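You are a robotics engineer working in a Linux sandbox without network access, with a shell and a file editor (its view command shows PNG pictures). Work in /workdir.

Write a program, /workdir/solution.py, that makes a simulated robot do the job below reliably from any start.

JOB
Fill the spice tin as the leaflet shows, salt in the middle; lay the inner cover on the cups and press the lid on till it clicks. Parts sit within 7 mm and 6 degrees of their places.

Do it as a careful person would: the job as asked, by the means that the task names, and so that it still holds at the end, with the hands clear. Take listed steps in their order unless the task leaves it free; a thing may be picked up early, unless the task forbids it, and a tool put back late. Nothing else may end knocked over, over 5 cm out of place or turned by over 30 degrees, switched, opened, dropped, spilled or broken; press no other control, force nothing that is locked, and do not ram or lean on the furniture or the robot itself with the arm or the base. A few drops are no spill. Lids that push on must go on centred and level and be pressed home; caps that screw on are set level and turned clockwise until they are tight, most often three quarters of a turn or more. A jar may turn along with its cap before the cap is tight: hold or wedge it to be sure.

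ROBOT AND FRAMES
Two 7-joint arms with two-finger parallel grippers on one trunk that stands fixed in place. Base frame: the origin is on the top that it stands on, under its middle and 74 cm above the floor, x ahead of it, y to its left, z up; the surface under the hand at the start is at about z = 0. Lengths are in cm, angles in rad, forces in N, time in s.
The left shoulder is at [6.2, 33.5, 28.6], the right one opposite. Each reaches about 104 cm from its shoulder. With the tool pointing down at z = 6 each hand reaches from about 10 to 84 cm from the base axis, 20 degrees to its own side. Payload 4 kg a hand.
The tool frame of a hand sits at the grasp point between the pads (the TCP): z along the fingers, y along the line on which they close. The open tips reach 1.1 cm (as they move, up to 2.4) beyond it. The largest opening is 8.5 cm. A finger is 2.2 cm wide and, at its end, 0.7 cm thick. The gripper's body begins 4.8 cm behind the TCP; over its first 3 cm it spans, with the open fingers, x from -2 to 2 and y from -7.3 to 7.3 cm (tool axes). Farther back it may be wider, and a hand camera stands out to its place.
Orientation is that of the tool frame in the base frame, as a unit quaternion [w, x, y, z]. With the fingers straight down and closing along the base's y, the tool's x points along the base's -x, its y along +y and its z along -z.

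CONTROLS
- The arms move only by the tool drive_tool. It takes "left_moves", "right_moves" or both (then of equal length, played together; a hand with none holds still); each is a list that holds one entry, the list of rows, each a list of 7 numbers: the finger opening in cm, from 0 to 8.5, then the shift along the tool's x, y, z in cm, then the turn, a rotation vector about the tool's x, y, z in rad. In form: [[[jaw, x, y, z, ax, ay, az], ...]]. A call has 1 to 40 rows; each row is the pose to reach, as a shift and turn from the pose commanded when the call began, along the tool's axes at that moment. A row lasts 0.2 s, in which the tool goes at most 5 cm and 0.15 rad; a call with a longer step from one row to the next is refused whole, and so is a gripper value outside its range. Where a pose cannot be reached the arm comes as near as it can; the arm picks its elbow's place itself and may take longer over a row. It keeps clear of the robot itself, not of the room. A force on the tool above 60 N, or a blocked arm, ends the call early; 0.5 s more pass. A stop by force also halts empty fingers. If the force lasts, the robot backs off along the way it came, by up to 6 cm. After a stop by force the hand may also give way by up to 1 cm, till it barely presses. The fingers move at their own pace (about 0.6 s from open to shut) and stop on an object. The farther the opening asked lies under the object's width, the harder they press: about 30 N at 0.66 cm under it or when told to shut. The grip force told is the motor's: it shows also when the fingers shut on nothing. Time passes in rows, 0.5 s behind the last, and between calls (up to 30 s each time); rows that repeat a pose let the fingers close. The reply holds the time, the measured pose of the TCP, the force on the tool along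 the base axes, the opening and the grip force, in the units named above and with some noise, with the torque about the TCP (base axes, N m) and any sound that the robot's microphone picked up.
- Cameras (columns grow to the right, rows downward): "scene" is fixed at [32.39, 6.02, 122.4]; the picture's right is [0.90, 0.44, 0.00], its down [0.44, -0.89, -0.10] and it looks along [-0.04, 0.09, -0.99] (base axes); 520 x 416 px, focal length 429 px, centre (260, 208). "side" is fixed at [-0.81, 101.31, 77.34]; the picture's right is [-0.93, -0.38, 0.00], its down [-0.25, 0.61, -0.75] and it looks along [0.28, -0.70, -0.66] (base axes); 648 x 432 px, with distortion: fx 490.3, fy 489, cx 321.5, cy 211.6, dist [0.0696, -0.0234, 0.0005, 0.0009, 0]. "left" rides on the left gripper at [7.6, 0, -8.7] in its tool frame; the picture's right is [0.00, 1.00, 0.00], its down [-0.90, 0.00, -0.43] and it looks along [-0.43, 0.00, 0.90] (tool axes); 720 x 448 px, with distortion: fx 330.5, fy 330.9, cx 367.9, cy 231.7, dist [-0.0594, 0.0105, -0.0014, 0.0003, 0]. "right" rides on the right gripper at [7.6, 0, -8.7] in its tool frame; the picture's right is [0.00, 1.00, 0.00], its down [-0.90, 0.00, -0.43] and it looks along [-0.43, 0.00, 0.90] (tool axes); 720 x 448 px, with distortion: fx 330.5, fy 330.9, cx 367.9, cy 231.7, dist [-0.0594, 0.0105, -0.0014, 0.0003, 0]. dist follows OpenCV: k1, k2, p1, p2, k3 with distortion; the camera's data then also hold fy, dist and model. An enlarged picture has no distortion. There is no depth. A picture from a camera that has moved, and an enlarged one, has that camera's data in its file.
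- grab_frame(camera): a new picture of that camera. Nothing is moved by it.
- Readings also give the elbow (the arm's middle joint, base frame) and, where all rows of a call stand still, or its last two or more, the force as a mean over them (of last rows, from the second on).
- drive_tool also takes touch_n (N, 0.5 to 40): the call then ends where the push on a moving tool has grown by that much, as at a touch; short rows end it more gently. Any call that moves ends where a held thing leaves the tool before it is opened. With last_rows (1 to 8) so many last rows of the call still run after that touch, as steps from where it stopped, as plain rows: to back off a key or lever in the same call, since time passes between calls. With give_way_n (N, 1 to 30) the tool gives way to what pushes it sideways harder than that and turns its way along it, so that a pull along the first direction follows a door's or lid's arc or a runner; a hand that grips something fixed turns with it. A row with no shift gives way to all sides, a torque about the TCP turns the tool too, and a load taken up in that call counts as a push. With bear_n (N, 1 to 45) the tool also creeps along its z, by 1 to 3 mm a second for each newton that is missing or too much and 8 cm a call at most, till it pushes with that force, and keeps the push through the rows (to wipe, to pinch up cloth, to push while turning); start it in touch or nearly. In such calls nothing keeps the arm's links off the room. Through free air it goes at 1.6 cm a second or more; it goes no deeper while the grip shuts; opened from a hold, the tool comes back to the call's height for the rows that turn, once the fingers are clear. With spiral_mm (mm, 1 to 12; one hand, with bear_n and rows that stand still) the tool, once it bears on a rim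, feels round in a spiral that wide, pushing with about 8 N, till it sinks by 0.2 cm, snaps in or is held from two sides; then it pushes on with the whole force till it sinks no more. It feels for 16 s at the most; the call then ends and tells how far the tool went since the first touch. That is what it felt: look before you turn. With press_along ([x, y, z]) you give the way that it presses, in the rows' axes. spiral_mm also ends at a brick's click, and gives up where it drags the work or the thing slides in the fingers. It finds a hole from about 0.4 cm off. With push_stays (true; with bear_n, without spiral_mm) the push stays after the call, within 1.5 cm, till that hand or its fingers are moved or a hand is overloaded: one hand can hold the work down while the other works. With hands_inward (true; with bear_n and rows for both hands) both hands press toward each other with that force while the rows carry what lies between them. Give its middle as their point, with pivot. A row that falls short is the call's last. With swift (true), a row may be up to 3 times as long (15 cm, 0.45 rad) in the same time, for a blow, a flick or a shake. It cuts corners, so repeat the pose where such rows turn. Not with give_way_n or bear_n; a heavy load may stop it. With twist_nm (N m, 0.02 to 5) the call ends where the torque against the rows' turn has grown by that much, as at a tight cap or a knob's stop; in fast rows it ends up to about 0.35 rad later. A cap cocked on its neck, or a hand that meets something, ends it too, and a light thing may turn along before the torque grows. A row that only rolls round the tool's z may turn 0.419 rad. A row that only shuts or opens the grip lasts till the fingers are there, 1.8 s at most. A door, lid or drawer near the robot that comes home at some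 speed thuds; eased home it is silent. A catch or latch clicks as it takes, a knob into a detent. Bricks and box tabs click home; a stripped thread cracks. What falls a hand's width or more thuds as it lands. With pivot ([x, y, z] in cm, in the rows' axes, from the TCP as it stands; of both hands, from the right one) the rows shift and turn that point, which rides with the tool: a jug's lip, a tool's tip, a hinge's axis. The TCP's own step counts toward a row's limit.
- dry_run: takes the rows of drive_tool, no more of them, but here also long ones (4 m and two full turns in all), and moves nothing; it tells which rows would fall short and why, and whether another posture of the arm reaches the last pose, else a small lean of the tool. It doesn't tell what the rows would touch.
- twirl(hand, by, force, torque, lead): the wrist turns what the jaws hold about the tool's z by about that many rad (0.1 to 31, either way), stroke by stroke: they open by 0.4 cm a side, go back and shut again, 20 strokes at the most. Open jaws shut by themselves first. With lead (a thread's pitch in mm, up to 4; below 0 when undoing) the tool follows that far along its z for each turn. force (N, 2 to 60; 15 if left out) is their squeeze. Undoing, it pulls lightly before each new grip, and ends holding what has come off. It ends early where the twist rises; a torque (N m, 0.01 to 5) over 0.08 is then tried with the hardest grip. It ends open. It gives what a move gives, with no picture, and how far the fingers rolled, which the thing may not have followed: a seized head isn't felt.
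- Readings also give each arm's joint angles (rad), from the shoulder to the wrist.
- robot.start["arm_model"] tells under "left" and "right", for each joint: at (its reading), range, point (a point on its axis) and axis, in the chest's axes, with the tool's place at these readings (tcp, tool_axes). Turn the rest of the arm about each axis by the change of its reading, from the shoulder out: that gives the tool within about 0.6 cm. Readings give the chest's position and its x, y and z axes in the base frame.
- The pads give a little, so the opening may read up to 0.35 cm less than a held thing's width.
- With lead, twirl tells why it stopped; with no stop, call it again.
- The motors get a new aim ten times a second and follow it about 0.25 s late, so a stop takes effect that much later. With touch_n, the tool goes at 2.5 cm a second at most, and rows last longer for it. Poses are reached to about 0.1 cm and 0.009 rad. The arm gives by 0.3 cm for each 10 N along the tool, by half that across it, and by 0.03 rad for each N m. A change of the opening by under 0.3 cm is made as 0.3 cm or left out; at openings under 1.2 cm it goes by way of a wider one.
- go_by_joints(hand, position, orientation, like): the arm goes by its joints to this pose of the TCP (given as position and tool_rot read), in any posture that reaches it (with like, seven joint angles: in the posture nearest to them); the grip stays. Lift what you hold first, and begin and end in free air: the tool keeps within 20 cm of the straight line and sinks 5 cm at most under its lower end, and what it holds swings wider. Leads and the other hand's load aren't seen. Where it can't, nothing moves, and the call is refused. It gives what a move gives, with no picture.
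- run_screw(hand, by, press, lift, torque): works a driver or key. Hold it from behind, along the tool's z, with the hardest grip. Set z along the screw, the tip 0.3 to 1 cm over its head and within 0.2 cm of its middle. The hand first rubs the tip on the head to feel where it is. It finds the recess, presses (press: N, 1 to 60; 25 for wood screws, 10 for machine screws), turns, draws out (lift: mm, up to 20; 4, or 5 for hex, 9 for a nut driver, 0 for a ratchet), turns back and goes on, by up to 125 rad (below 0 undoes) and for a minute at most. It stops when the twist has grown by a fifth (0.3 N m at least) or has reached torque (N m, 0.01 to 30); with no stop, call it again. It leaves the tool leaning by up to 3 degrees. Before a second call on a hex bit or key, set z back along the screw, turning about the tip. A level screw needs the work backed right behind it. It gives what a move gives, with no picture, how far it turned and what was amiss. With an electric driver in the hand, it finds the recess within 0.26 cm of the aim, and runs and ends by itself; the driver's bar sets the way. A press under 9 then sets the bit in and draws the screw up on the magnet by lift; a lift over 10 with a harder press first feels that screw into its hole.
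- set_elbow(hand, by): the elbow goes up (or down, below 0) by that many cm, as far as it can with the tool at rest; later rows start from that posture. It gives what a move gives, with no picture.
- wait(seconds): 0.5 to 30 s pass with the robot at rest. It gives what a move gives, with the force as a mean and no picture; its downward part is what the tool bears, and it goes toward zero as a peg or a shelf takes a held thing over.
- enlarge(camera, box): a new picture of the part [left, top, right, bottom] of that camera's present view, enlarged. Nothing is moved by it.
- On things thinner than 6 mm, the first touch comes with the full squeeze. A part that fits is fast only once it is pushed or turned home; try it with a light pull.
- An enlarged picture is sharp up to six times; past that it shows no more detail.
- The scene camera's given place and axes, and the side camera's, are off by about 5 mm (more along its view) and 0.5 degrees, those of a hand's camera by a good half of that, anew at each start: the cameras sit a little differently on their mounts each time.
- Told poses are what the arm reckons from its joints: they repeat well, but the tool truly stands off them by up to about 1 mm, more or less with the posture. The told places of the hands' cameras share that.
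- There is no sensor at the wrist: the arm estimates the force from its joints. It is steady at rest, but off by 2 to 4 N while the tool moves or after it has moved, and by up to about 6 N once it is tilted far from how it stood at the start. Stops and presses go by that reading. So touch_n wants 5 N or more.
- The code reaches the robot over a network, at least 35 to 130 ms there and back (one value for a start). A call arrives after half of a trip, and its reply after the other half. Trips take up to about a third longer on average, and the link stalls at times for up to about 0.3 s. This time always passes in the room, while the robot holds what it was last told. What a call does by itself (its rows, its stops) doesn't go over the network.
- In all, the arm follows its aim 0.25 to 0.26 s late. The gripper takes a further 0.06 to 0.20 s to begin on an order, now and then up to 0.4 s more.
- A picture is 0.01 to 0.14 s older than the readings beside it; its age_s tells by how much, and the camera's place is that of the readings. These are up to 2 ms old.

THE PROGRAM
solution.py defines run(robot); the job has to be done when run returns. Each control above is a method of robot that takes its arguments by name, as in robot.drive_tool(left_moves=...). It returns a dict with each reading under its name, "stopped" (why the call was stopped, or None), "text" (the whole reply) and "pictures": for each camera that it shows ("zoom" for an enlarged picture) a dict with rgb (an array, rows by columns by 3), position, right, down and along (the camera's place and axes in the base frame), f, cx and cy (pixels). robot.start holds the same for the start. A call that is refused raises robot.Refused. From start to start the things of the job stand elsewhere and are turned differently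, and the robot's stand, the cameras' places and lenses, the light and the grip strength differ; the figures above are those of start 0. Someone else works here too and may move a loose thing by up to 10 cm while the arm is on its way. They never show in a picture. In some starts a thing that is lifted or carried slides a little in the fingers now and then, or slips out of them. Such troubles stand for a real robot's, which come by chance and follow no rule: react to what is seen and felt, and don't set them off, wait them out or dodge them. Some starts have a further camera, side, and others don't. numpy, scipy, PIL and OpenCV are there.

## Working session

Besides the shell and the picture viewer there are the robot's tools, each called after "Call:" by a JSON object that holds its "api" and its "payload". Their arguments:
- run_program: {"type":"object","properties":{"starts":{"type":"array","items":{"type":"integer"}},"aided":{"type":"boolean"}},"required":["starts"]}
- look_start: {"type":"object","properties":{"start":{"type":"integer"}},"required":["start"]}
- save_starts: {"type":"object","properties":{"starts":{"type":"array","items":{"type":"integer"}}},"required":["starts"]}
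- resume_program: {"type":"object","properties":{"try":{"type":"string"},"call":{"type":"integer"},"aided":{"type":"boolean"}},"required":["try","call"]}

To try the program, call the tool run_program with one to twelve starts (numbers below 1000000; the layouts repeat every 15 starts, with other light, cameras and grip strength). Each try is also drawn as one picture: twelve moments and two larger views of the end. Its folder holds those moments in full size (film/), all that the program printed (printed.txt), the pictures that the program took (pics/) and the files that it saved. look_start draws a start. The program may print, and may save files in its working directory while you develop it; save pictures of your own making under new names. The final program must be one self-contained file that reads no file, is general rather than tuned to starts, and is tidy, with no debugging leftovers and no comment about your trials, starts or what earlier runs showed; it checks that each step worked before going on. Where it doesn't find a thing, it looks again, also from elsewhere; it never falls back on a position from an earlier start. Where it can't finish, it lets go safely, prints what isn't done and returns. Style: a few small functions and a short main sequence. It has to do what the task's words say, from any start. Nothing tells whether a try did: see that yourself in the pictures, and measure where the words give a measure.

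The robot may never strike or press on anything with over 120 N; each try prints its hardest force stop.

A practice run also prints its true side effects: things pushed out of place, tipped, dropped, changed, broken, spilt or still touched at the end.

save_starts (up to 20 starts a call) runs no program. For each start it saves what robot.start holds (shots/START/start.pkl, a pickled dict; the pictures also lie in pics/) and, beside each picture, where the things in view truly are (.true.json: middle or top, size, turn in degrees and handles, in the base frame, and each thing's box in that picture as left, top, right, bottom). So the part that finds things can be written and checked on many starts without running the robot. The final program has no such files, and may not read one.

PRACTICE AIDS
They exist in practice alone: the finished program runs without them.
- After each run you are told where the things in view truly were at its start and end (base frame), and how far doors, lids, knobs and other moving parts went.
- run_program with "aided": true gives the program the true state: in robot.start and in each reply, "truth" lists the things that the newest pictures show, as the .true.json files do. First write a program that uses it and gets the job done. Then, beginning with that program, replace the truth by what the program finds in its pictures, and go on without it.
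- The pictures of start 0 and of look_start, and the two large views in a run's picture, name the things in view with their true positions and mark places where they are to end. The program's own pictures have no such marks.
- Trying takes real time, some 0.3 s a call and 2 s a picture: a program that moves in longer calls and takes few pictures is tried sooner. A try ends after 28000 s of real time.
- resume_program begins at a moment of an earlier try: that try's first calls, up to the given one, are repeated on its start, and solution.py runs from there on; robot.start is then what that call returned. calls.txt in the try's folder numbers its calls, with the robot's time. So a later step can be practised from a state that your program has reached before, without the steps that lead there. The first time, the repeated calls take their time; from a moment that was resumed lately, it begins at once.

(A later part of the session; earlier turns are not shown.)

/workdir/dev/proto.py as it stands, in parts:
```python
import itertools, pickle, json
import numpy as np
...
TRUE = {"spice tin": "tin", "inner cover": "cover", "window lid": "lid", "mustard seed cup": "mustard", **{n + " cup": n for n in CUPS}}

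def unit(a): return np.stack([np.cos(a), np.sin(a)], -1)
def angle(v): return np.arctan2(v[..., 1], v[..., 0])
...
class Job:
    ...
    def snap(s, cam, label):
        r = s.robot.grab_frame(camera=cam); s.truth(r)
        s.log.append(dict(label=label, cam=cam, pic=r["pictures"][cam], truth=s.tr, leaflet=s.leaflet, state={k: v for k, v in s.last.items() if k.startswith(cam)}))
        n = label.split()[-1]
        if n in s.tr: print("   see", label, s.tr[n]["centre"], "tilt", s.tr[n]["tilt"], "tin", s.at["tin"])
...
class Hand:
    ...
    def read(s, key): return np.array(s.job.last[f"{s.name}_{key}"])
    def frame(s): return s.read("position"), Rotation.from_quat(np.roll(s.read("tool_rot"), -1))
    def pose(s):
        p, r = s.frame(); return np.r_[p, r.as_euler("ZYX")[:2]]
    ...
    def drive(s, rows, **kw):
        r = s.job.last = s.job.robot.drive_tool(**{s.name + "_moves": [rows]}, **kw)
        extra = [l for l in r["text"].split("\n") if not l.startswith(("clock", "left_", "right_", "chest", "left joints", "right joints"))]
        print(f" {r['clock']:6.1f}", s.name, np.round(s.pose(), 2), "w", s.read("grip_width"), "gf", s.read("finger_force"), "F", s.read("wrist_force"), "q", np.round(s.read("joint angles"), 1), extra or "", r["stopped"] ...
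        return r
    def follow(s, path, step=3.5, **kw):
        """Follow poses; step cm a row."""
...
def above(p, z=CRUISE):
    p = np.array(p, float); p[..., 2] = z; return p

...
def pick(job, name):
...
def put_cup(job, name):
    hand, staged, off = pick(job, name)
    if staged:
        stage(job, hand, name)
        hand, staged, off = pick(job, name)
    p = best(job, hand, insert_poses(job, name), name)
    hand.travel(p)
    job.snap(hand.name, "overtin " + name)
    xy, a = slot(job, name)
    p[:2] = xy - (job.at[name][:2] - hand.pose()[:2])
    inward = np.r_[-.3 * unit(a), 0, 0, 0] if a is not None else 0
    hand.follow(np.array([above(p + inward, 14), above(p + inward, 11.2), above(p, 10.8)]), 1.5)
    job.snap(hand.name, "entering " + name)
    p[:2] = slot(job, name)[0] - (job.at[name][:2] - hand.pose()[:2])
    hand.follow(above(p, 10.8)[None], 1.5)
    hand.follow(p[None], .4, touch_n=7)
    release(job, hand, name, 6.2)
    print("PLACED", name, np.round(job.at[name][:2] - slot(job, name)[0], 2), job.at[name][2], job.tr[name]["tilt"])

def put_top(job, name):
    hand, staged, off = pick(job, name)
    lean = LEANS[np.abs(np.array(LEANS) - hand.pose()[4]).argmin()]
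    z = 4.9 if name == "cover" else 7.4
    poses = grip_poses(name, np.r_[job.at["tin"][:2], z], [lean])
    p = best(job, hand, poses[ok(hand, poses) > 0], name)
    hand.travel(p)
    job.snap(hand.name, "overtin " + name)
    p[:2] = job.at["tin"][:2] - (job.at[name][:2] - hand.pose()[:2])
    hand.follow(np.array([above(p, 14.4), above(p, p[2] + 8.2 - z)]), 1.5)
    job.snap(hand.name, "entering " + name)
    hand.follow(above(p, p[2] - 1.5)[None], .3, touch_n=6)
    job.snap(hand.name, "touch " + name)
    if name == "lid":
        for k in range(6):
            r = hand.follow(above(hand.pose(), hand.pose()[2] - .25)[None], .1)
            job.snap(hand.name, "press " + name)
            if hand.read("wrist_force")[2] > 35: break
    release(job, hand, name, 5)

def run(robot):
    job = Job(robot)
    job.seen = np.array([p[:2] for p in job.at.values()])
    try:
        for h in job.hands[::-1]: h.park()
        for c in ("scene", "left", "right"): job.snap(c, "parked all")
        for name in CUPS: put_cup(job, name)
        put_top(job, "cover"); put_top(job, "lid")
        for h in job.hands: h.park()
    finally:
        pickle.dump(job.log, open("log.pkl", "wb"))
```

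View /workdir/dev/m1.png

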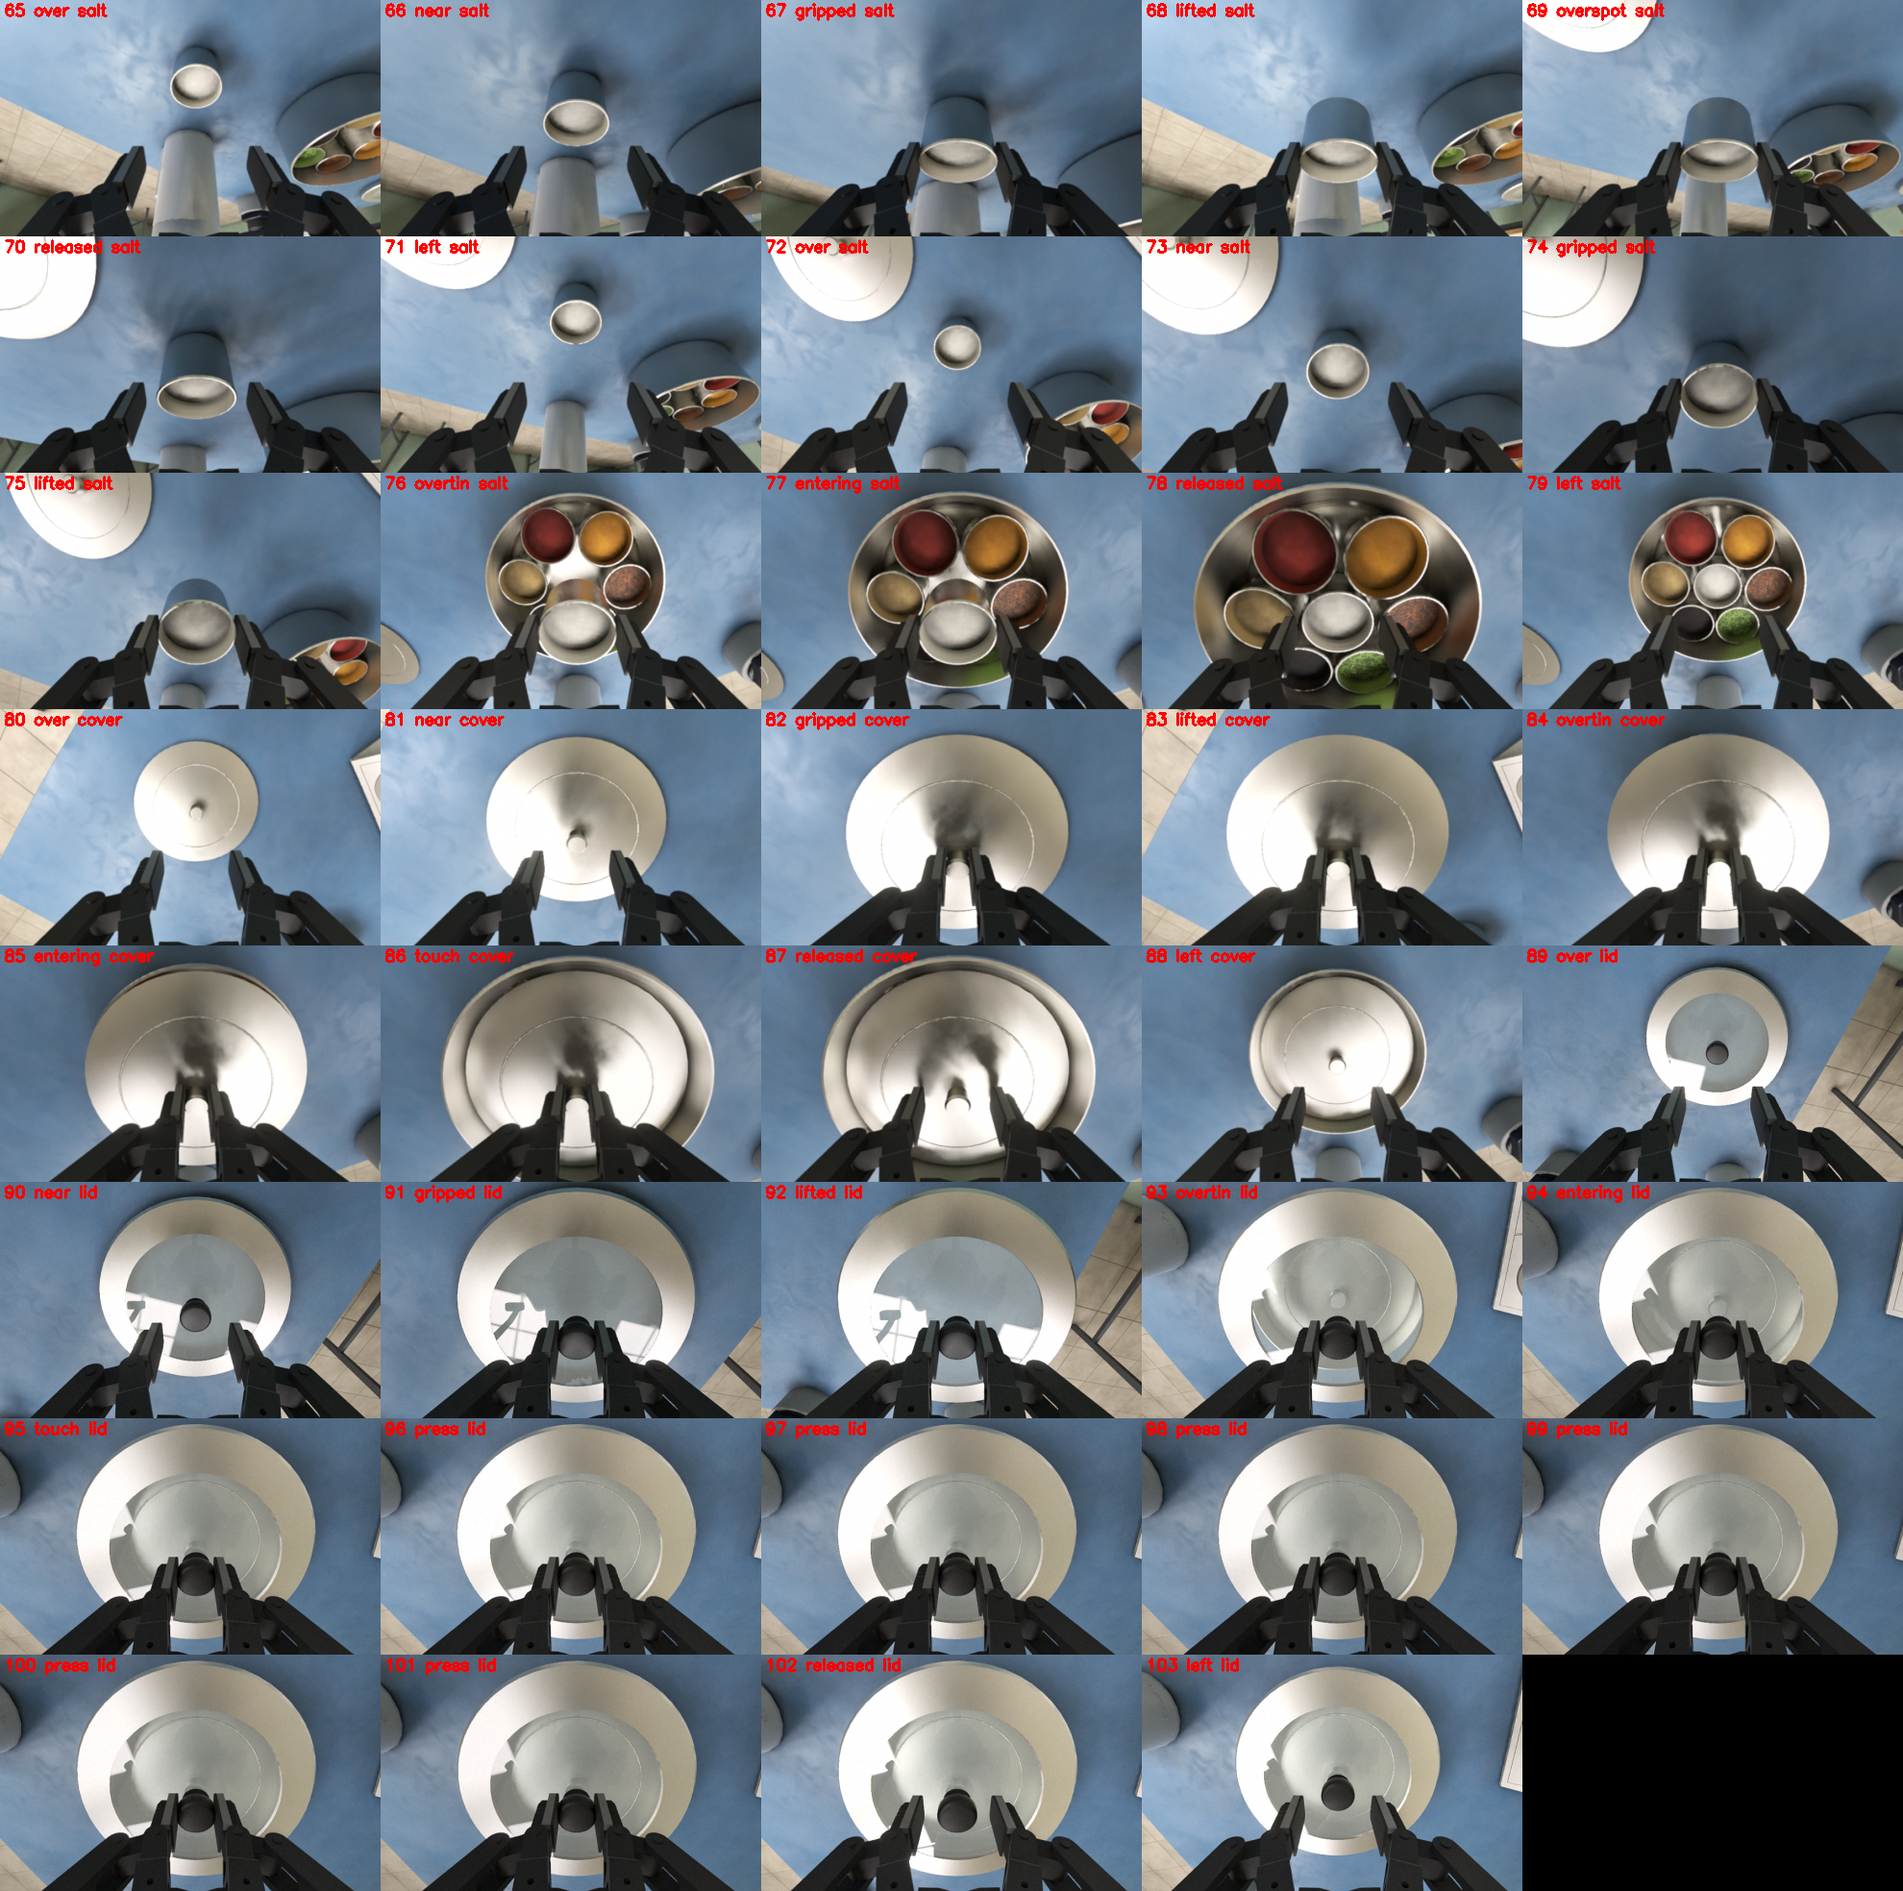

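```bash
cd /workdir; python3 - <<'E'
s=open('dev/proto.py').read()
s=s.replace('''        return r
    def follow''','''        if s.load:
            for t in r["truth"]:
                if TRUE.get(t["name"]) == s.load:
                    p, R = s.frame(); print("        load", np.round(R.inv().apply(np.array(t["centre"]) - p), 2), "tilt", t["tilt"])
        return r
    def follow''')
s=s.replace('import itertools, pickle, json','import itertools, pickle, json')
s=s.replace('def unit(a)','np.set_printoptions(suppress=True)\ndef unit(a)')
s=s.replace('extra or "", r["stopped"] or "")','[e[:150] for e in extra] or "")')
s=s.replace('''    hand, staged, off = pick(job, name)
    if staged:''','''    hand, staged, off = pick(job, name)
    if hand.read("grip_width") < 5.2: raise RuntimeError("lost")
    if staged:''')
s=s.replace('''    job.snap(hand.name, "overtin " + name)
    xy, a''','''    job.snap(hand.name, "overtin " + name)
    if hand.read("grip_width") < 5.2: raise RuntimeError("lost")
    xy, a''')
s=s.replace("for k in range(6):\n            r = hand.follow(above(hand.pose(), hand.pose()[2] - .25)[None], .1)\n            job.snap(hand.name, \"press \" + name)","for k in range(6):\n            r = hand.follow(above(hand.pose(), hand.pose()[2] - .3)[None], .1)\n            if 'snap' in job.last['text']: break")
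s=s.replace("    finally:\n","    except RuntimeError as e:\n        print('FAIL', e)\n    finally:\n")
open('dev/proto.py','w').write(s)
E
cp dev/proto.py solution.py
```

```text
(no output)
```

Call:
{"api": "run_program", "payload": {"starts": [5,1,2,3,4,11], "aided": true}}

```text
start 5: the program ran to its end; ended at 264 s after 216 calls; force stops 0; side effects: dabba lid is still touched; picture: runs/008_start5/film.png
truly, at the start (base frame, cm): spice tin middle [23.7, 12.6, 3.7], turned -137.0 degrees; salt cup middle [18.2, 35.0, 2.3], turned -118.0 degrees; turmeric cup middle [2.3, 15.8, 2.3], turned -112.0 degrees; chilli cup middle [36.0, 21.0, 2.3], turned -130.0 degrees; coriander cup middle [9.6, 5.7, 2.3], turned -157.0 degrees; mustard seed cup middle [41.1, 27.8, 2.3], turned -149.0 degrees; fennel cup middle [27.6, 29.2, 2.3], turned -133.0 degrees; cumin cup middle [-7.1, 9.3, 2.3], turned -126.0 degrees; inner cover middle [52.2, 41.8, 1.0], turned -169.0 degrees; window lid middle [-5.4, -19.2, 1.9], turned -140.0 degrees; leaflet middle [46.1, -0.9, 13.3], turned -139.0 degrees
truly, at the end (base frame, cm): spice tin middle [23.7, 12.8, 3.7], turned -137.0 degrees; salt cup middle [23.7, 12.8, 2.7], turned -105.0 degrees; turmeric cup middle [21.8, 7.1, 2.7], turned -143.0 degrees; chilli cup middle [27.6, 8.2, 2.7], turned 150.0 degrees; coriander cup middle [29.4, 14.1, 2.7], turned 118.0 degrees; mustard seed cup middle [25.7, 18.4, 2.7], turned 118.0 degrees; fennel cup middle [19.7, 17.3, 2.7], turned -79.0 degrees; cumin cup middle [17.8, 11.6, 2.7], turned 138.0 degrees; inner cover middle [23.7, 12.8, 5.9], turned 130.0 degrees; window lid middle [-5.3, -19.2, 12.0], turned -139.0 degrees; leaflet middle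 [46.1, -0.9, 13.3], turned -139.0 degrees
23.7  12.8  11.8   3.93  0.  ] left hand would fall short: row 9, 10, 11, 12, 13, 14, 15, 16, 17, 18, 19, 20, 21, 22 (row 9: the arm would meet the other arm; short by 1.8 cm and 0.017 rad; another posture of the arm reaches the last pose)
    dry [23.7  12.8  11.8   0.79  0.  ] left hand would fall short: row 8, 9, 10, 11, 12, 13, 14, 15, 16, 17, 18, 19, 20, 21, 22 (row 8: the arm would meet the other arm; short by 1.0 cm and 0.052 rad; another posture of the arm reaches the last pose)
    dry [23.7  12.8  11.8   3.67  0.  ] left hand would fall short: row 9, 10, 11, 12, 13, 14, 15, 16, 17, 18, 19, 20, 21, 22 (row 9: the arm would meet the other arm; short by 1.8 cm and 0.035 rad; another posture of the arm reaches the last pose)
    dry [23.7  12.8  11.8   1.05  0.  ] left hand would fall short: row 4, 9, 10, 11, 12, 13, 14, 15, 16, 17, 18, 19, 20, 21, 22 (row 4: the arm would meet the other arm; short by 1.3 cm and 0.07 rad; another posture of the arm reaches the last pose)
    dry [23.7 12.8 11.8  3.4  0. ] left hand would fall short: row 9, 10, 11, 12, 13, 14, 15, 16, 17, 18, 19, 20, 21, 22 (row 9: the arm would meet the other arm; short by 1.8 cm and 0.052 rad; another posture of the arm reaches the last pose)
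    dry [23.7  12.8  11.8   1.31  0.  ] left hand would fall short: row 9, 10, 11, 12, 13, 14, 15, 16, 17, 18, 19, 20, 21, 22 (row 9: the arm would meet the other arm; short by 1.7 cm and 0.105 rad; another posture of the arm reaches the last pose)
    dry [23.7  12.8  11.8   3.14  0.  ] left hand would fall short: row 9, 10, 11, 12, 13, 14, 15, 16, 17, 18, 19, 20, 21, 22 (row 9: the arm would meet the other arm; short by 1.7 cm and 0.052 rad; another posture of the arm reaches the last pose)
    dry [23.7  12.8  11.8   1.57  0.  ] left hand would fall short: row 4, 9, 10, 11, 12, 13, 14, 15, 16, 17, 18, 19, 20, 21, 22 (row 4: the arm would meet the other arm; short by 1.7 cm and 0.122 rad; another posture of the arm reaches the last pose)
    dry [23.7  12.8  11.8   2.88  0.  ] left hand would fall short: row 9, 10, 11, 12, 13, 14, 15, 16, 17, 18, 19, 20, 21, 22 (row 9: the arm would meet the other arm; short by 1.7 cm and 0.07 rad; another posture of the arm reaches the last pose)
    dry [23.7  12.8  11.8   1.83  0.  ] left hand would fall short: row 9, 10, 11, 12, 13, 14, 15, 16, 17, 18, 19, 20, 21, 22 (row 9: the arm would meet the other arm; short by 1.7 cm and 0.14 rad; another posture of the arm reaches the last pose)
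FAIL no place lid

start 1: the program ran to its end; ended at 320 s after 246 calls; force stops 0; side effects: none; picture: runs/008_start1/film.png
truly, at the start (base frame, cm): spice tin middle [31.0, 19.9, 3.7], turned -88.0 degrees; salt cup middle [14.2, 41.8, 2.3], turned -112.0 degrees; turmeric cup middle [14.4, 17.3, 2.3], turned -120.0 degrees; chilli cup middle [30.4, 35.2, 2.3], turned -101.0 degrees; coriander cup middle [25.8, 4.4, 2.3], turned -103.0 degrees; mustard seed cup middle [33.9, 44.9, 2.3], turned -110.0 degrees; fennel cup middle [16.9, 27.1, 2.3], turned -92.0 degrees; cumin cup middle [13.5, 1.5, 2.3], turned -81.0 degrees; inner cover middle [34.6, 61.5, 1.0], turned -83.0 degrees; window lid middle [20.1, -18.1, 1.9], turned -88.0 degrees; leaflet middle [56.5, 13.4, 13.3], turned -101.0 degrees
truly, at the end (base frame, cm): spice tin middle [31.1, 19.9, 3.7], turned -87.0 degrees; salt cup middle [31.4, 19.7, 2.7], turned -155.0 degrees; turmeric cup middle [33.0, 14.3, 2.7], turned -71.0 degrees; chilli cup middle [37.1, 18.8, 2.7], turned -52.0 degrees; coriander cup middle [34.9, 24.5, 2.7], turned 20.0 degrees; mustard seed cup middle [29.1, 25.6, 2.7], turned 148.0 degrees; fennel cup middle [25.2, 21.1, 2.7], turned -103.0 degrees; cumin cup middle [27.2, 15.4, 2.7], turned -75.0 degrees; inner cover middle [31.2, 19.9, 5.9], turned -158.0 degrees; window lid middle [31.1, 19.9, 8.1], turned -74.0 degrees
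2.77 gf 28.8 F [-0.6  0.2 -1.4] q [ 0.8  0.5 -0.   2.4  0.   0.4 -0.1] 
   see gripped lid [20.1, -18.1, 1.9] tilt 0 tin [31.1 19.9  0. ]
  292.9 right [ 20.32 -17.87  14.58   0.78   0.2 ] w 2.77 gf 29.1 F [ 0.1 -2.  -1.7] q [ 0.8  0.2 -0.1  2.3  0.   0.9 -0. ] 
        load [0.16 0.   2.4 ] tilt 0
   see lifted lid [20.1, -18.1, 12.2] tilt 0 tin [31.1 19.9  0. ]
  297.5 right [31.1  20.15 14.41  1.05  0.2 ] w 2.77 gf 28.7 F [ 1.3 -0.3 -0.9] q [ 1.1  1.  -0.1  0.9  0.1  1.5 -0.1] 
        load [ 0.18 -0.03  2.42] tilt 1
   see overtin lid [30.9, 19.9, 12.0] tilt 1 tin [31.1 19.9  0. ]
  299.2 right [31.33 20.16 12.52  1.05  0.2 ] w 2.77 gf 28.5 F [-0.1 -1.4 -1.3] q [ 1.1  1.  -0.1  0.9  0.1  1.5 -0.1] 
        load [ 0.15 -0.07  2.44] tilt 0
   see entering lid [31.1, 19.9, 10.1] tilt 0 tin [31.1 19.9  0. ]
  302.3 right [31.35 20.17 10.72  1.04  0.2 ] w 2.77 gf 29.2 F [ 1.8 -1.1  0.7] q [ 1.1  1.  -0.1  0.9  0.1  1.4 -0.1] ["stopped in row 11 (right hand): the force on the tool changed by as much as was asked; the commanded pose now lies on the row's line, as far along as "]
        load [ 0.15 -0.08  2.54] tilt 0
   see touch lid [31.1, 19.9, 8.2] tilt 0 tin [31.1 19.9  0. ]
  304.4 right [31.36 20.18 10.71  1.04  0.2 ] w 2.77 gf 28.8 F [ 1.4 -2.   4. ] q [ 1.1  1.  -0.1  0.9  0.1  1.4 -0.1] 
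        load [ 0.13 -0.09  2.53] tilt 0
  306.4 right [31.38 20.24 10.7   1.04  0.2 ] w 2.77 gf 28.2 F [ 0.8 -3.1  8.6] q [ 1.1  1.  -0.1  0.9  0.1  1.4 -0.1] 
        load [ 0.2  -0.04  2.51] tilt 0
  308.4 right [31.38 20.25 10.69  1.04  0.2 ] w 2.77 gf 28.8 F [ 0.3 -3.5 12.8] q [ 1.1  1.  -0.1  0.9  0.1  1.4 -0.1] 
        load [ 0.19 -0.03  2.5 ] tilt 0
  310.4 right [31.36 20.23 10.58  1.04  0.2 ] w 2.77 gf 28.6 F [-1.  -5.6 16.4] q [ 1.1  1.  -0.1  0.9  0.1  1.4 -0.1] ['heard: snap']
        load [ 0.08 -0.06  2.51] tilt 0
  312.2 right [31.36 20.23 10.58  1.04  0.2 ] w 5.05 gf 0.0 F [ 1.5 -1.4  0.2] q [ 1.1  1.  -0.1  0.9  0.1  1.4 -0.1] 
        load [ 0.08 -0.06  2.51] tilt 0
   see released lid [31.1, 19.9, 8.1] tilt 0 tin [31.1 19.9  0. ]
  313.9 right [31.33 20.16 13.43  1.04  0.2 ] w 5.05 gf 0.0 F [ 0.4 -0.6 -0.5] q [ 1.1  1.  -0.1  0.9  0.1  1.5 -0.1] 
   see left lid [31.1, 19.9, 8.1] tilt 0 tin [31.1 19.9  0. ]
  315.3 right [31.36 20.18 14.58  1.04  0.2 ] w 5.05 gf 0.2 F [-2.2 -1.6 -1. ] q [ 1.1  1.  -0.1  0.9  0.1  1.5 -0.1] 
  319.7 right [ 34.05 -33.04  24.05  -0.    -0.  ] w 5.05 gf 0.0 F [ 0.4 -0.1  1.4] q [ 0.3  0.   0.3  2.1 -0.   1.   0. ]

start 2: the program ran to its end; ended at 26 s after 16 calls; force stops 0; side effects: none; picture: runs/008_start2/film.png
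truly, at the start (base frame, cm): spice tin middle [30.9, 19.6, 3.7], turned -97.0 degrees; salt cup middle [14.9, 45.2, 2.3], turned -92.0 degrees; turmeric cup middle [12.8, 11.3, 2.3], turned -114.0 degrees; chilli cup middle [34.4, 35.1, 2.3], turned -100.0 degrees; coriander cup middle [38.5, 3.1, 2.3], turned -101.0 degrees; mustard seed cup middle [39.2, 46.1, 2.3], turned -106.0 degrees; fennel cup middle [25.1, 36.0, 2.3], turned -70.0 degrees; cumin cup middle [16.5, -0.7, 2.3], turned -99.0 degrees; inner cover middle [20.9, 60.0, 1.0], turned -98.0 degrees; window lid middle [40.5, -19.8, 1.9], turned -98.0 degrees; leaflet middle [57.4, 31.7, 13.3], turned -97.0 degrees
truly, at the end (base frame, cm): spice tin middle [30.9, 19.6, 3.7], turned -97.0 degrees; salt cup middle [14.9, 45.2, 2.3], turned -92.0 degrees; turmeric cup middle [12.8, 11.3, 2.3], turned -114.0 degrees; chilli cup middle [34.4, 35.1, 2.3], turned -100.0 degrees; coriander cup middle [40.2, 4.9, 2.3], turned -95.0 degrees; mustard seed cup middle [39.2, 46.1, 2.3], turned -106.0 degrees; fennel cup middle [25.1, 36.0, 2.3], turned -70.0 degrees; cumin cup middle [16.5, -0.7, 2.3], turned -99.0 degrees; inner cover middle [20.9, 60.0, 1.0], turned -98.0 degrees; window lid middle [40.5, -19.8, 1.9], turned -98.0 degrees; leaflet middle [57.4, 31.7, 13.3], turned -97.0 degrees
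    4.1 left [-0.42 60.22 23.96  1.8   0.01] w 8.51 gf 0.0 F [0.  0.1 1.1] q [-0.1 -0.3  1.5  2.1  0.3  1.1 -0.3] 
    8.1 right [ 35.73 -17.02  28.33   1.57  -0.  ] w 8.51 gf 0.1 F [ 2.1 -0.6  1.5] q [ 0.7  0.1  0.2  1.8 -0.   1.2  1.1] 
   11.9 right [ 34.05 -32.99  24.03   0.     0.01] w 8.51 gf 0.1 F [ 0.5 -1.2  2.1] q [ 0.5  0.   0.5  2.1 -0.   1.1  0. ] 
grip coriander left [38.5  3.1  5.3  5.5  0. ]  1.4
   19.0 left [38.23  2.93 14.41 -0.79 -0.  ] w 7.52 gf 0.1 F [ 0.5  0.  -0.8] q [ 0.9  0.5  0.2  1.8 -0.1  0.9  0.1] 
   see over coriander [38.5, 3.1, 2.3] tilt 0 tin [30.9 19.6  0. ]
   20.9 left [38.57  3.22  8.84 -0.79  0.  ] w 7.52 gf 0.0 F [-0.3 -0.4  0.4] q [ 0.8  0.6  0.2  1.8 -0.1  0.7  0.2] 
   see near coriander [38.5, 3.1, 2.3] tilt 0 tin [30.9 19.6  0. ]
   22.9 left [38.48  3.05  5.28 -0.78  0.  ] w 7.52 gf 0.0 F [-0.1  0.1  1.1] q [ 0.8  0.7  0.1  1.9 -0.2  0.6  0.2] 
   24.5 left [38.5   3.05  5.28 -0.78 -0.  ] w 5.6 gf 20.7 F [ 0.1 -0.2  1.6] q [ 0.8  0.7  0.1  1.9 -0.2  0.6  0.2] 
   see gripped coriander [38.5, 3.1, 2.3] tilt 0 tin [30.9 19.6  0. ]
   26.3 left [38.48  3.06 12.64 -0.78 -0.  ] w 4.83 gf 0.1 F [ 0.5  1.2 -1.3] q [ 0.9  0.5  0.2  1.8 -0.1  0.8  0.1] ['stopped in row 6 (left hand): the held thing left the tool; the commanded pose is now the measured one']
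        load [-0.12 -2.46 10.35] tilt 0
   see lifted coriander [40.2, 4.9, 2.3] tilt 0 tin [30.9 19.6  0. ]
FAIL lost

start 3: the program ran to its end; ended at 39 s after 23 calls; force stops 0; side effects: none; picture: runs/008_start3/film.png
truly, at the start (base frame, cm): spice tin middle [31.1, 19.9, 3.7], turned -83.0 degrees; salt cup middle [19.6, 42.9, 2.3], turned -85.0 degrees; turmeric cup middle [22.4, 4.2, 2.3], turned -75.0 degrees; chilli cup middle [33.6, 35.4, 2.3], turned -87.0 degrees; coriander cup middle [35.2, 4.5, 2.3], turned -97.0 degrees; mustard seed cup middle [29.0, 44.1, 2.3], turned -106.0 degrees; fennel cup middle [11.7, 23.6, 2.3], turned -92.0 degrees; cumin cup middle [13.1, 7.0, 2.3], turned -99.0 degrees; inner cover middle [28.2, 59.1, 1.0], turned -98.0 degrees; window lid middle [32.2, -19.4, 1.9], turned -96.0 degrees; leaflet middle [57.4, 29.5, 13.3], turned -81.0 degrees
truly, at the end (base frame, cm): spice tin middle [31.1, 19.9, 3.7], turned -83.0 degrees; salt cup middle [19.6, 42.9, 2.3], turned -85.0 degrees; turmeric cup middle [22.4, 4.2, 2.3], turned -75.0 degrees; chilli cup middle [33.6, 35.4, 2.3], turned -87.0 degrees; coriander cup middle [35.0, -3.9, 2.3], turned -106.0 degrees; mustard seed cup middle [29.0, 44.1, 2.3], turned -106.0 degrees; fennel cup middle [11.7, 23.6, 2.3], turned -92.0 degrees; cumin cup middle [13.1, 7.0, 2.3], turned -99.0 degrees; inner cover middle [28.2, 59.1, 1.0], turned -98.0 degrees; window lid middle [32.2, -19.4, 1.9], turned -96.0 degrees; leaflet middle [57.4, 29.5, 13.3], turned -81.0 degrees
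    4.4 left [-0.42 60.26 23.96  1.8   0.  ] w 8.51 gf 0.0 F [ 0.2  0.2 -0.4] q [-1.   0.   0.8  2.1 -0.   1.   0. ] 
    8.4 right [ 35.61 -16.14  25.53   1.57  -0.  ] w 8.51 gf 0.1 F [-0.5  1.5  0. ] q [ 0.7  0.1  0.3  1.9 -0.   1.1  1.1] 
   12.1 right [ 34.05 -33.02  24.03   0.01   0.  ] w 8.51 gf 0.1 F [-1.1  1.4 -0.1] q [0.5 0.  0.5 2.1 0.  1.  0. ] 
grip coriander left [35.2  4.5  5.3  5.5  0. ]  1.3
   18.6 left [34.97  4.35 14.3  -0.79  0.  ] w 7.52 gf 0.0 F [-0.5  0.4 -0.1] q [ 0.5  0.5 -0.4  1.9  0.3  0.8 -0.2] 
   see over coriander [35.2, 4.5, 2.3] tilt 0 tin [31.1 19.9  0. ]
   20.4 left [35.18  4.5   8.83 -0.79 -0.  ] w 7.52 gf 0.1 F [ 0.  -1.4  0.1] q [ 0.5  0.6 -0.4  1.9  0.3  0.7 -0.3] 
   see near coriander [33.4, -2.4, 2.3] tilt 0 tin [31.1 19.9  0. ]
MOVED coriander [35.2  4.5  0. ] [33.4 -2.4  0. ]
   22.4 left [35.27  4.49 14.6  -0.79 -0.  ] w 7.52 gf 0.0 F [-1.7 -0.8 -1.2] q [ 0.5  0.5 -0.4  1.9  0.2  0.8 -0.2] 
   28.3 left [-0.47 60.23 24.11  1.8  -0.  ] w 7.52 gf 0.0 F [-0.8 -1.  -0.6] q [-1.  -0.   0.8  2.1  0.   1.   0. ] 
grip coriander right [33.4  -2.4   5.3   0.79  0.  ]  1.3
   31.9 right [33.52 -2.32 14.42  0.78  0.  ] w 7.52 gf 0.0 F [-0.3 -0.4 -0.6] q [ 1.   0.4  0.2  1.9 -0.1  0.8  0.1] 
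   see over coriander [33.4, -2.4, 2.3] tilt 0 tin [31.1 19.9  0. ]
   33.7 right [33.45 -2.45  8.85  0.79 -0.  ] w 7.52 gf 0.0 F [0.1 0.2 1.1] q [ 1.   0.5  0.2  1.9 -0.2  0.7  0.1] 
   see near coriander [33.4, -2.4, 2.3] tilt 0 tin [31.1 19.9  0. ]
   35.5 right [33.37 -2.42  5.28  0.79  0.  ] w 7.52 gf 0.1 F [ 0.  -0.8  0. ] q [ 1.   0.6  0.2  2.  -0.2  0.6  0.1] 
   37.4 right [33.33 -2.43  5.34  0.79  0.01] w 5.64 gf 28.5 F [ 0.1 -0.9 -0.9] q [ 1.   0.6  0.2  2.  -0.2  0.6  0.1] 
   see gripped coriander [33.4, -2.4, 2.3] tilt 0 tin [31.1 19.9  0. ]
   39.3 right [33.41 -2.46 14.13  0.79 -0.  ] w 4.59 gf 0.1 F [-1.2  0.9 -0.7] q [ 1.   0.4  0.2  1.9 -0.1  0.8  0.1] ['stopped in row 8 (right hand): the held thing left the tool; the commanded pose is now the measured one']
        load [ 0.05  2.15 11.83] tilt 0
   see lifted coriander [35.0, -3.9, 2.3] tilt 0 tin [31.1 19.9  0. ]
FAIL lost

start 4: the program ran to its end; ended at 202 s after 149 calls; force stops 0; side effects: dabba mustard is still touched; picture: runs/008_start4/film.png
truly, at the start (base frame, cm): spice tin middle [31.3, 19.4, 3.7], turned -89.0 degrees; salt cup middle [13.5, 44.2, 2.3], turned -61.0 degrees; turmeric cup middle [14.3, 7.3, 2.3], turned -110.0 degrees; chilli cup middle [34.4, 34.1, 2.3], turned -99.0 degrees; coriander cup middle [33.7, 3.1, 2.3], turned -87.0 degrees; mustard seed cup middle [34.7, 44.3, 2.3], turned -104.0 degrees; fennel cup middle [25.7, 39.5, 2.3], turned -89.0 degrees; cumin cup middle [21.1, -2.8, 2.3], turned -61.0 degrees; inner cover middle [22.6, 59.9, 1.0], turned -79.0 degrees; window lid middle [37.6, -13.5, 1.9], turned -91.0 degrees; leaflet middle [55.3, 24.1, 13.3], turned -82.0 degrees
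truly, at the end (base frame, cm): spice tin middle [31.3, 19.5, 3.7], turned -89.0 degrees; salt cup middle [13.5, 44.2, 2.3], turned -61.0 degrees; turmeric cup middle [35.0, 14.8, 2.7], turned -85.0 degrees; chilli cup middle [36.8, 20.2, 2.7], turned -16.0 degrees; coriander cup middle [33.6, 25.0, 2.7], turned 73.0 degrees; mustard seed cup middle [34.7, 44.3, 11.4], turned -104.0 degrees; fennel cup middle [25.4, 18.6, 2.7], turned -125.0 degrees; cumin cup middle [29.0, 13.9, 2.7], turned -54.0 degrees; inner cover middle [22.6, 59.9, 1.0], turned -79.0 degrees; window lid middle [37.6, -13.5, 1.9], turned -91.0 degrees; leaflet middle [55.3, 24.1, 13.3], turned -82.0 degrees
.1  2.4 -0.1  0.3 -0.8] 
   see gripped fennel [34.0, 35.5, 2.3] tilt 0 tin [31.3 19.5  0. ]
  176.8 left [33.98 35.41 14.47  1.05 -0.01] w 5.67 gf 32.3 F [ 0.8  0.8 -0.8] q [ 0.1  0.2  0.2  2.3 -0.   0.7 -0.9] 
        load [-0.07 -0.06  3.07] tilt 1
   see lifted fennel [33.9, 35.4, 11.3] tilt 1 tin [31.3 19.5  0. ]
  180.3 left [25.36 18.67 14.57  0.14  0.01] w 5.67 gf 32.3 F [ 0.3  3.2 -0.5] q [ 0.5  0.1 -0.2  2.4  0.   0.7 -0.8] 
        load [-0.13 -0.06  3.17] tilt 0
   see overtin fennel [25.2, 18.7, 11.4] tilt 0 tin [31.3 19.5  0. ]
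  182.3 left [25.52 18.62 10.77  0.14 -0.  ] w 5.67 gf 32.3 F [0.  0.8 0.2] q [ 0.5  0.2 -0.2  2.4  0.1  0.5 -0.9] 
        load [-0.13  0.    3.17] tilt 0
   see entering fennel [25.4, 18.7, 7.7] tilt 0 tin [31.3 19.5  0. ]
  183.5 left [25.46 18.61 10.88  0.14 -0.  ] w 5.67 gf 32.7 F [0.3 0.4 0.6] q [ 0.5  0.2 -0.2  2.4  0.1  0.5 -0.9] 
        load [-0.07 -0.01  3.08] tilt 0
  186.7 left [25.49 18.57  7.09  0.14 -0.  ] w 5.67 gf 32.6 F [0.7 1.4 0.3] q [ 0.5  0.4 -0.1  2.5  0.1  0.3 -0.9] 
        load [-0.09 -0.05  3.09] tilt 0
  188.3 left [25.49 18.57  7.09  0.14 -0.  ] w 6.19 gf 0.1 F [0.7 1.4 1. ] q [ 0.5  0.4 -0.1  2.5  0.1  0.3 -0.9] 
        load [-0.09 -0.05  4.39] tilt 0
   see released fennel [25.4, 18.6, 2.7] tilt 0 tin [31.3 19.5  0. ]
  190.5 left [25.53 18.51 14.5   0.14 -0.  ] w 6.19 gf 0.1 F [-0.4  1.9  1.2] q [ 0.5  0.1 -0.2  2.4  0.   0.7 -0.8] 
   see left fennel [25.4, 18.6, 2.7] tilt 0 tin [31.3 19.5  0. ]
PLACED fennel [ 0.04 -0.06] 0.4 0
grip mustard left [34.7  44.3   5.3   0.26  0.  ] staged 11.0
  193.9 left [34.72 44.39 14.39  0.26  0.  ] w 7.49 gf 0.1 F [ 0.1  0.7 -0.1] q [-0.2  0.3  0.2  2.2 -0.1  0.7  0.2] 
   see over mustard [34.7, 44.3, 2.3] tilt 0 tin [31.3 19.5  0. ]
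  195.9 left [34.63 44.26  8.8   0.26  0.  ] w 7.49 gf 0.0 F [ 0.6 -0.1  1.2] q [-0.3  0.4  0.1  2.3 -0.1  0.5  0.2] 
   see near mustard [34.7, 44.3, 2.3] tilt 0 tin [31.3 19.5  0. ]
  197.9 left [34.67 44.32  5.27  0.26  0.  ] w 7.49 gf 0.0 F [0.1 0.8 0.6] q [-0.3  0.5  0.1  2.3 -0.1  0.4  0.3] 
  199.5 left [34.68 44.33  5.31  0.26  0.  ] w 5.64 gf 32.3 F [-0.1  0.7  1. ] q [-0.3  0.5  0.1  2.3 -0.1  0.4  0.3] 
   see gripped mustard [34.7, 44.4, 2.3] tilt 0 tin [31.3 19.5  0. ]
  201.9 left [34.69 44.28 14.47  0.26  0.  ] w 5.64 gf 31.9 F [ 0.9  0.5 -2.2] q [-0.2  0.2  0.2  2.2 -0.1  0.7  0.2] 
        load [ 0.01 -0.02  3.07] tilt 0
   see lifted mustard [34.7, 44.3, 11.4] tilt 0 tin [31.3 19.5  0. ]
FAIL no spot

start 11: the program ran to its end; ended at 155 s after 126 calls; force stops 0; side effects: none; picture: runs/008_start11/film.png
truly, at the start (base frame, cm): spice tin middle [34.9, 20.8, 3.7], turned -87.0 degrees; salt cup middle [12.0, 41.6, 2.3], turned -87.0 degrees; turmeric cup middle [12.2, 15.2, 2.3], turned -101.0 degrees; chilli cup middle [39.4, 35.2, 2.3], turned -91.0 degrees; coriander cup middle [40.4, 5.7, 2.3], turned -127.0 degrees; mustard seed cup middle [29.5, 43.5, 2.3], turned -77.0 degrees; fennel cup middle [17.4, 30.5, 2.3], turned -107.0 degrees; cumin cup middle [18.0, -2.2, 2.3], turned -79.0 degrees; inner cover middle [30.4, 63.0, 1.0], turned -88.0 degrees; window lid middle [40.5, -14.0, 1.9], turned -106.0 degrees; leaflet middle [56.3, 20.9, 13.3], turned -90.0 degrees
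truly, at the end (base frame, cm): spice tin middle [34.9, 20.8, 3.7], turned -87.0 degrees; salt cup middle [12.0, 41.6, 2.3], turned -87.0 degrees; turmeric cup middle [37.9, 15.5, 2.7], turned -71.0 degrees; chilli cup middle [40.8, 20.8, 2.7], turned -136.0 degrees; coriander cup middle [37.9, 25.9, 2.7], turned -21.0 degrees; mustard seed cup middle [26.1, 42.6, 2.3], turned -63.0 degrees; fennel cup middle [28.9, 20.9, 2.7], turned -124.0 degrees; cumin cup middle [31.9, 15.6, 2.7], turned -93.0 degrees; inner cover middle [30.4, 63.0, 1.0], turned -88.0 degrees; window lid middle [40.5, -14.0, 1.9], turned -106.0 degrees; leaflet middle [56.3, 20.9, 13.3], turned -90.0 degrees
load [0.05 0.1  3.11] tilt 0
   see overtin fennel [28.9, 20.7, 11.3] tilt 0 tin [34.9 20.8  0. ]
  130.8 right [28.89 20.91 10.74  0.01 -0.  ] w 5.61 gf 20.5 F [-0.2  0.6  0.2] q [ 1.3  0.8  0.3  1.3 -0.3  1.1 -1. ] 
        load [-0.    0.1   3.04] tilt 0
   see entering fennel [28.9, 20.8, 7.7] tilt 0 tin [34.9 20.8  0. ]
  131.9 right [28.89 20.89 10.88 -0.    0.  ] w 5.61 gf 20.3 F [-0.8  0.1  0.7] q [ 1.3  0.8  0.3  1.2 -0.3  1.1 -1. ] 
        load [0.02 0.07 3.08] tilt 0
  135.0 right [28.87 20.94  7.07  0.01 -0.  ] w 5.61 gf 20.2 F [-0.5 -0.5  1.6] q [ 1.3  0.9  0.3  1.3 -0.3  1.  -1. ] 
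        load [0.02 0.06 3.07] tilt 0
  136.4 right [28.89 20.94  7.09  0.    0.  ] w 6.26 gf 0.1 F [-0.3 -0.4  0.6] q [ 1.3  0.9  0.3  1.3 -0.3  1.  -1. ] 
        load [0.02 0.07 4.39] tilt 0
   see released fennel [28.9, 20.9, 2.7] tilt 0 tin [34.9 20.8  0. ]
  138.4 right [28.87 20.97 14.54  0.    0.  ] w 6.26 gf 0.1 F [-1.9 -0.4  0.8] q [ 1.3  0.8  0.3  1.2 -0.3  1.2 -1. ] 
   see left fennel [28.9, 20.9, 2.7] tilt 0 tin [34.9 20.8  0. ]
PLACED fennel [0.  0.1] 0.4 0
  143.1 right [ 33.87 -33.07  23.91  -0.01   0.  ] w 6.26 gf 0.1 F [-0.7 -1.2  0.4] q [ 0.6  0.   0.6  2.1 -0.   1.   0. ] 
grip mustard left [29.5  43.5   5.3   0.52  0.  ]  1.3
  146.6 left [29.54 43.41 14.53  0.52  0.  ] w 7.51 gf 0.0 F [-1.3 -0.1  1. ] q [-0.2  0.1  0.2  2.3 -0.   0.7 -0. ] 
   see over mustard [29.5, 43.5, 2.3] tilt 0 tin [34.9 20.8  0. ]
  148.4 left [29.44 43.58  8.77  0.52  0.  ] w 7.51 gf 0.0 F [-0.6  0.4  1.9] q [-0.3  0.3  0.2  2.4 -0.1  0.4  0.1] 
   see near mustard [29.5, 43.5, 2.3] tilt 0 tin [34.9 20.8  0. ]
  150.2 left [29.56 43.49  5.28  0.52  0.  ] w 7.51 gf 0.0 F [-0.2  0.   1. ] q [-0.3  0.4  0.1  2.4 -0.2  0.3  0.1] 
  151.8 left [29.57 43.48  5.29  0.52 -0.01] w 5.68 gf 22.6 F [-0.1  0.1  1. ] q [-0.3  0.4  0.1  2.5 -0.2  0.2  0.1] 
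   see gripped mustard [29.6, 43.4, 2.3] tilt 0 tin [34.9 20.8  0. ]
  154.0 left [29.5  43.47 14.55  0.52  0.  ] w 5.68 gf 22.1 F [ 0.3  0.8 -1.3] q [-0.2  0.1  0.2  2.3 -0.1  0.7 -0. ] 
        load [-0.03  0.06  3.05] tilt 1
   see lifted mustard [29.5, 43.4, 9.8] tilt 1 tin [34.9 20.8  0. ]
  154.9 left [29.53 43.4  14.54  0.52  0.  ] w 4.59 gf 0.1 F [0.3 1.1 0.3] q [-0.2  0.1  0.2  2.3 -0.1  0.7 -0. ] ['stopped in row 1 (left hand): the held thing left the tool; the commanded pose is now the measured one']
        load [-3.35 -1.01 12.25] tilt 0
   see overtin mustard [26.1, 42.6, 2.3] tilt 0 tin [34.9 20.8  0. ]
FAIL lost
```

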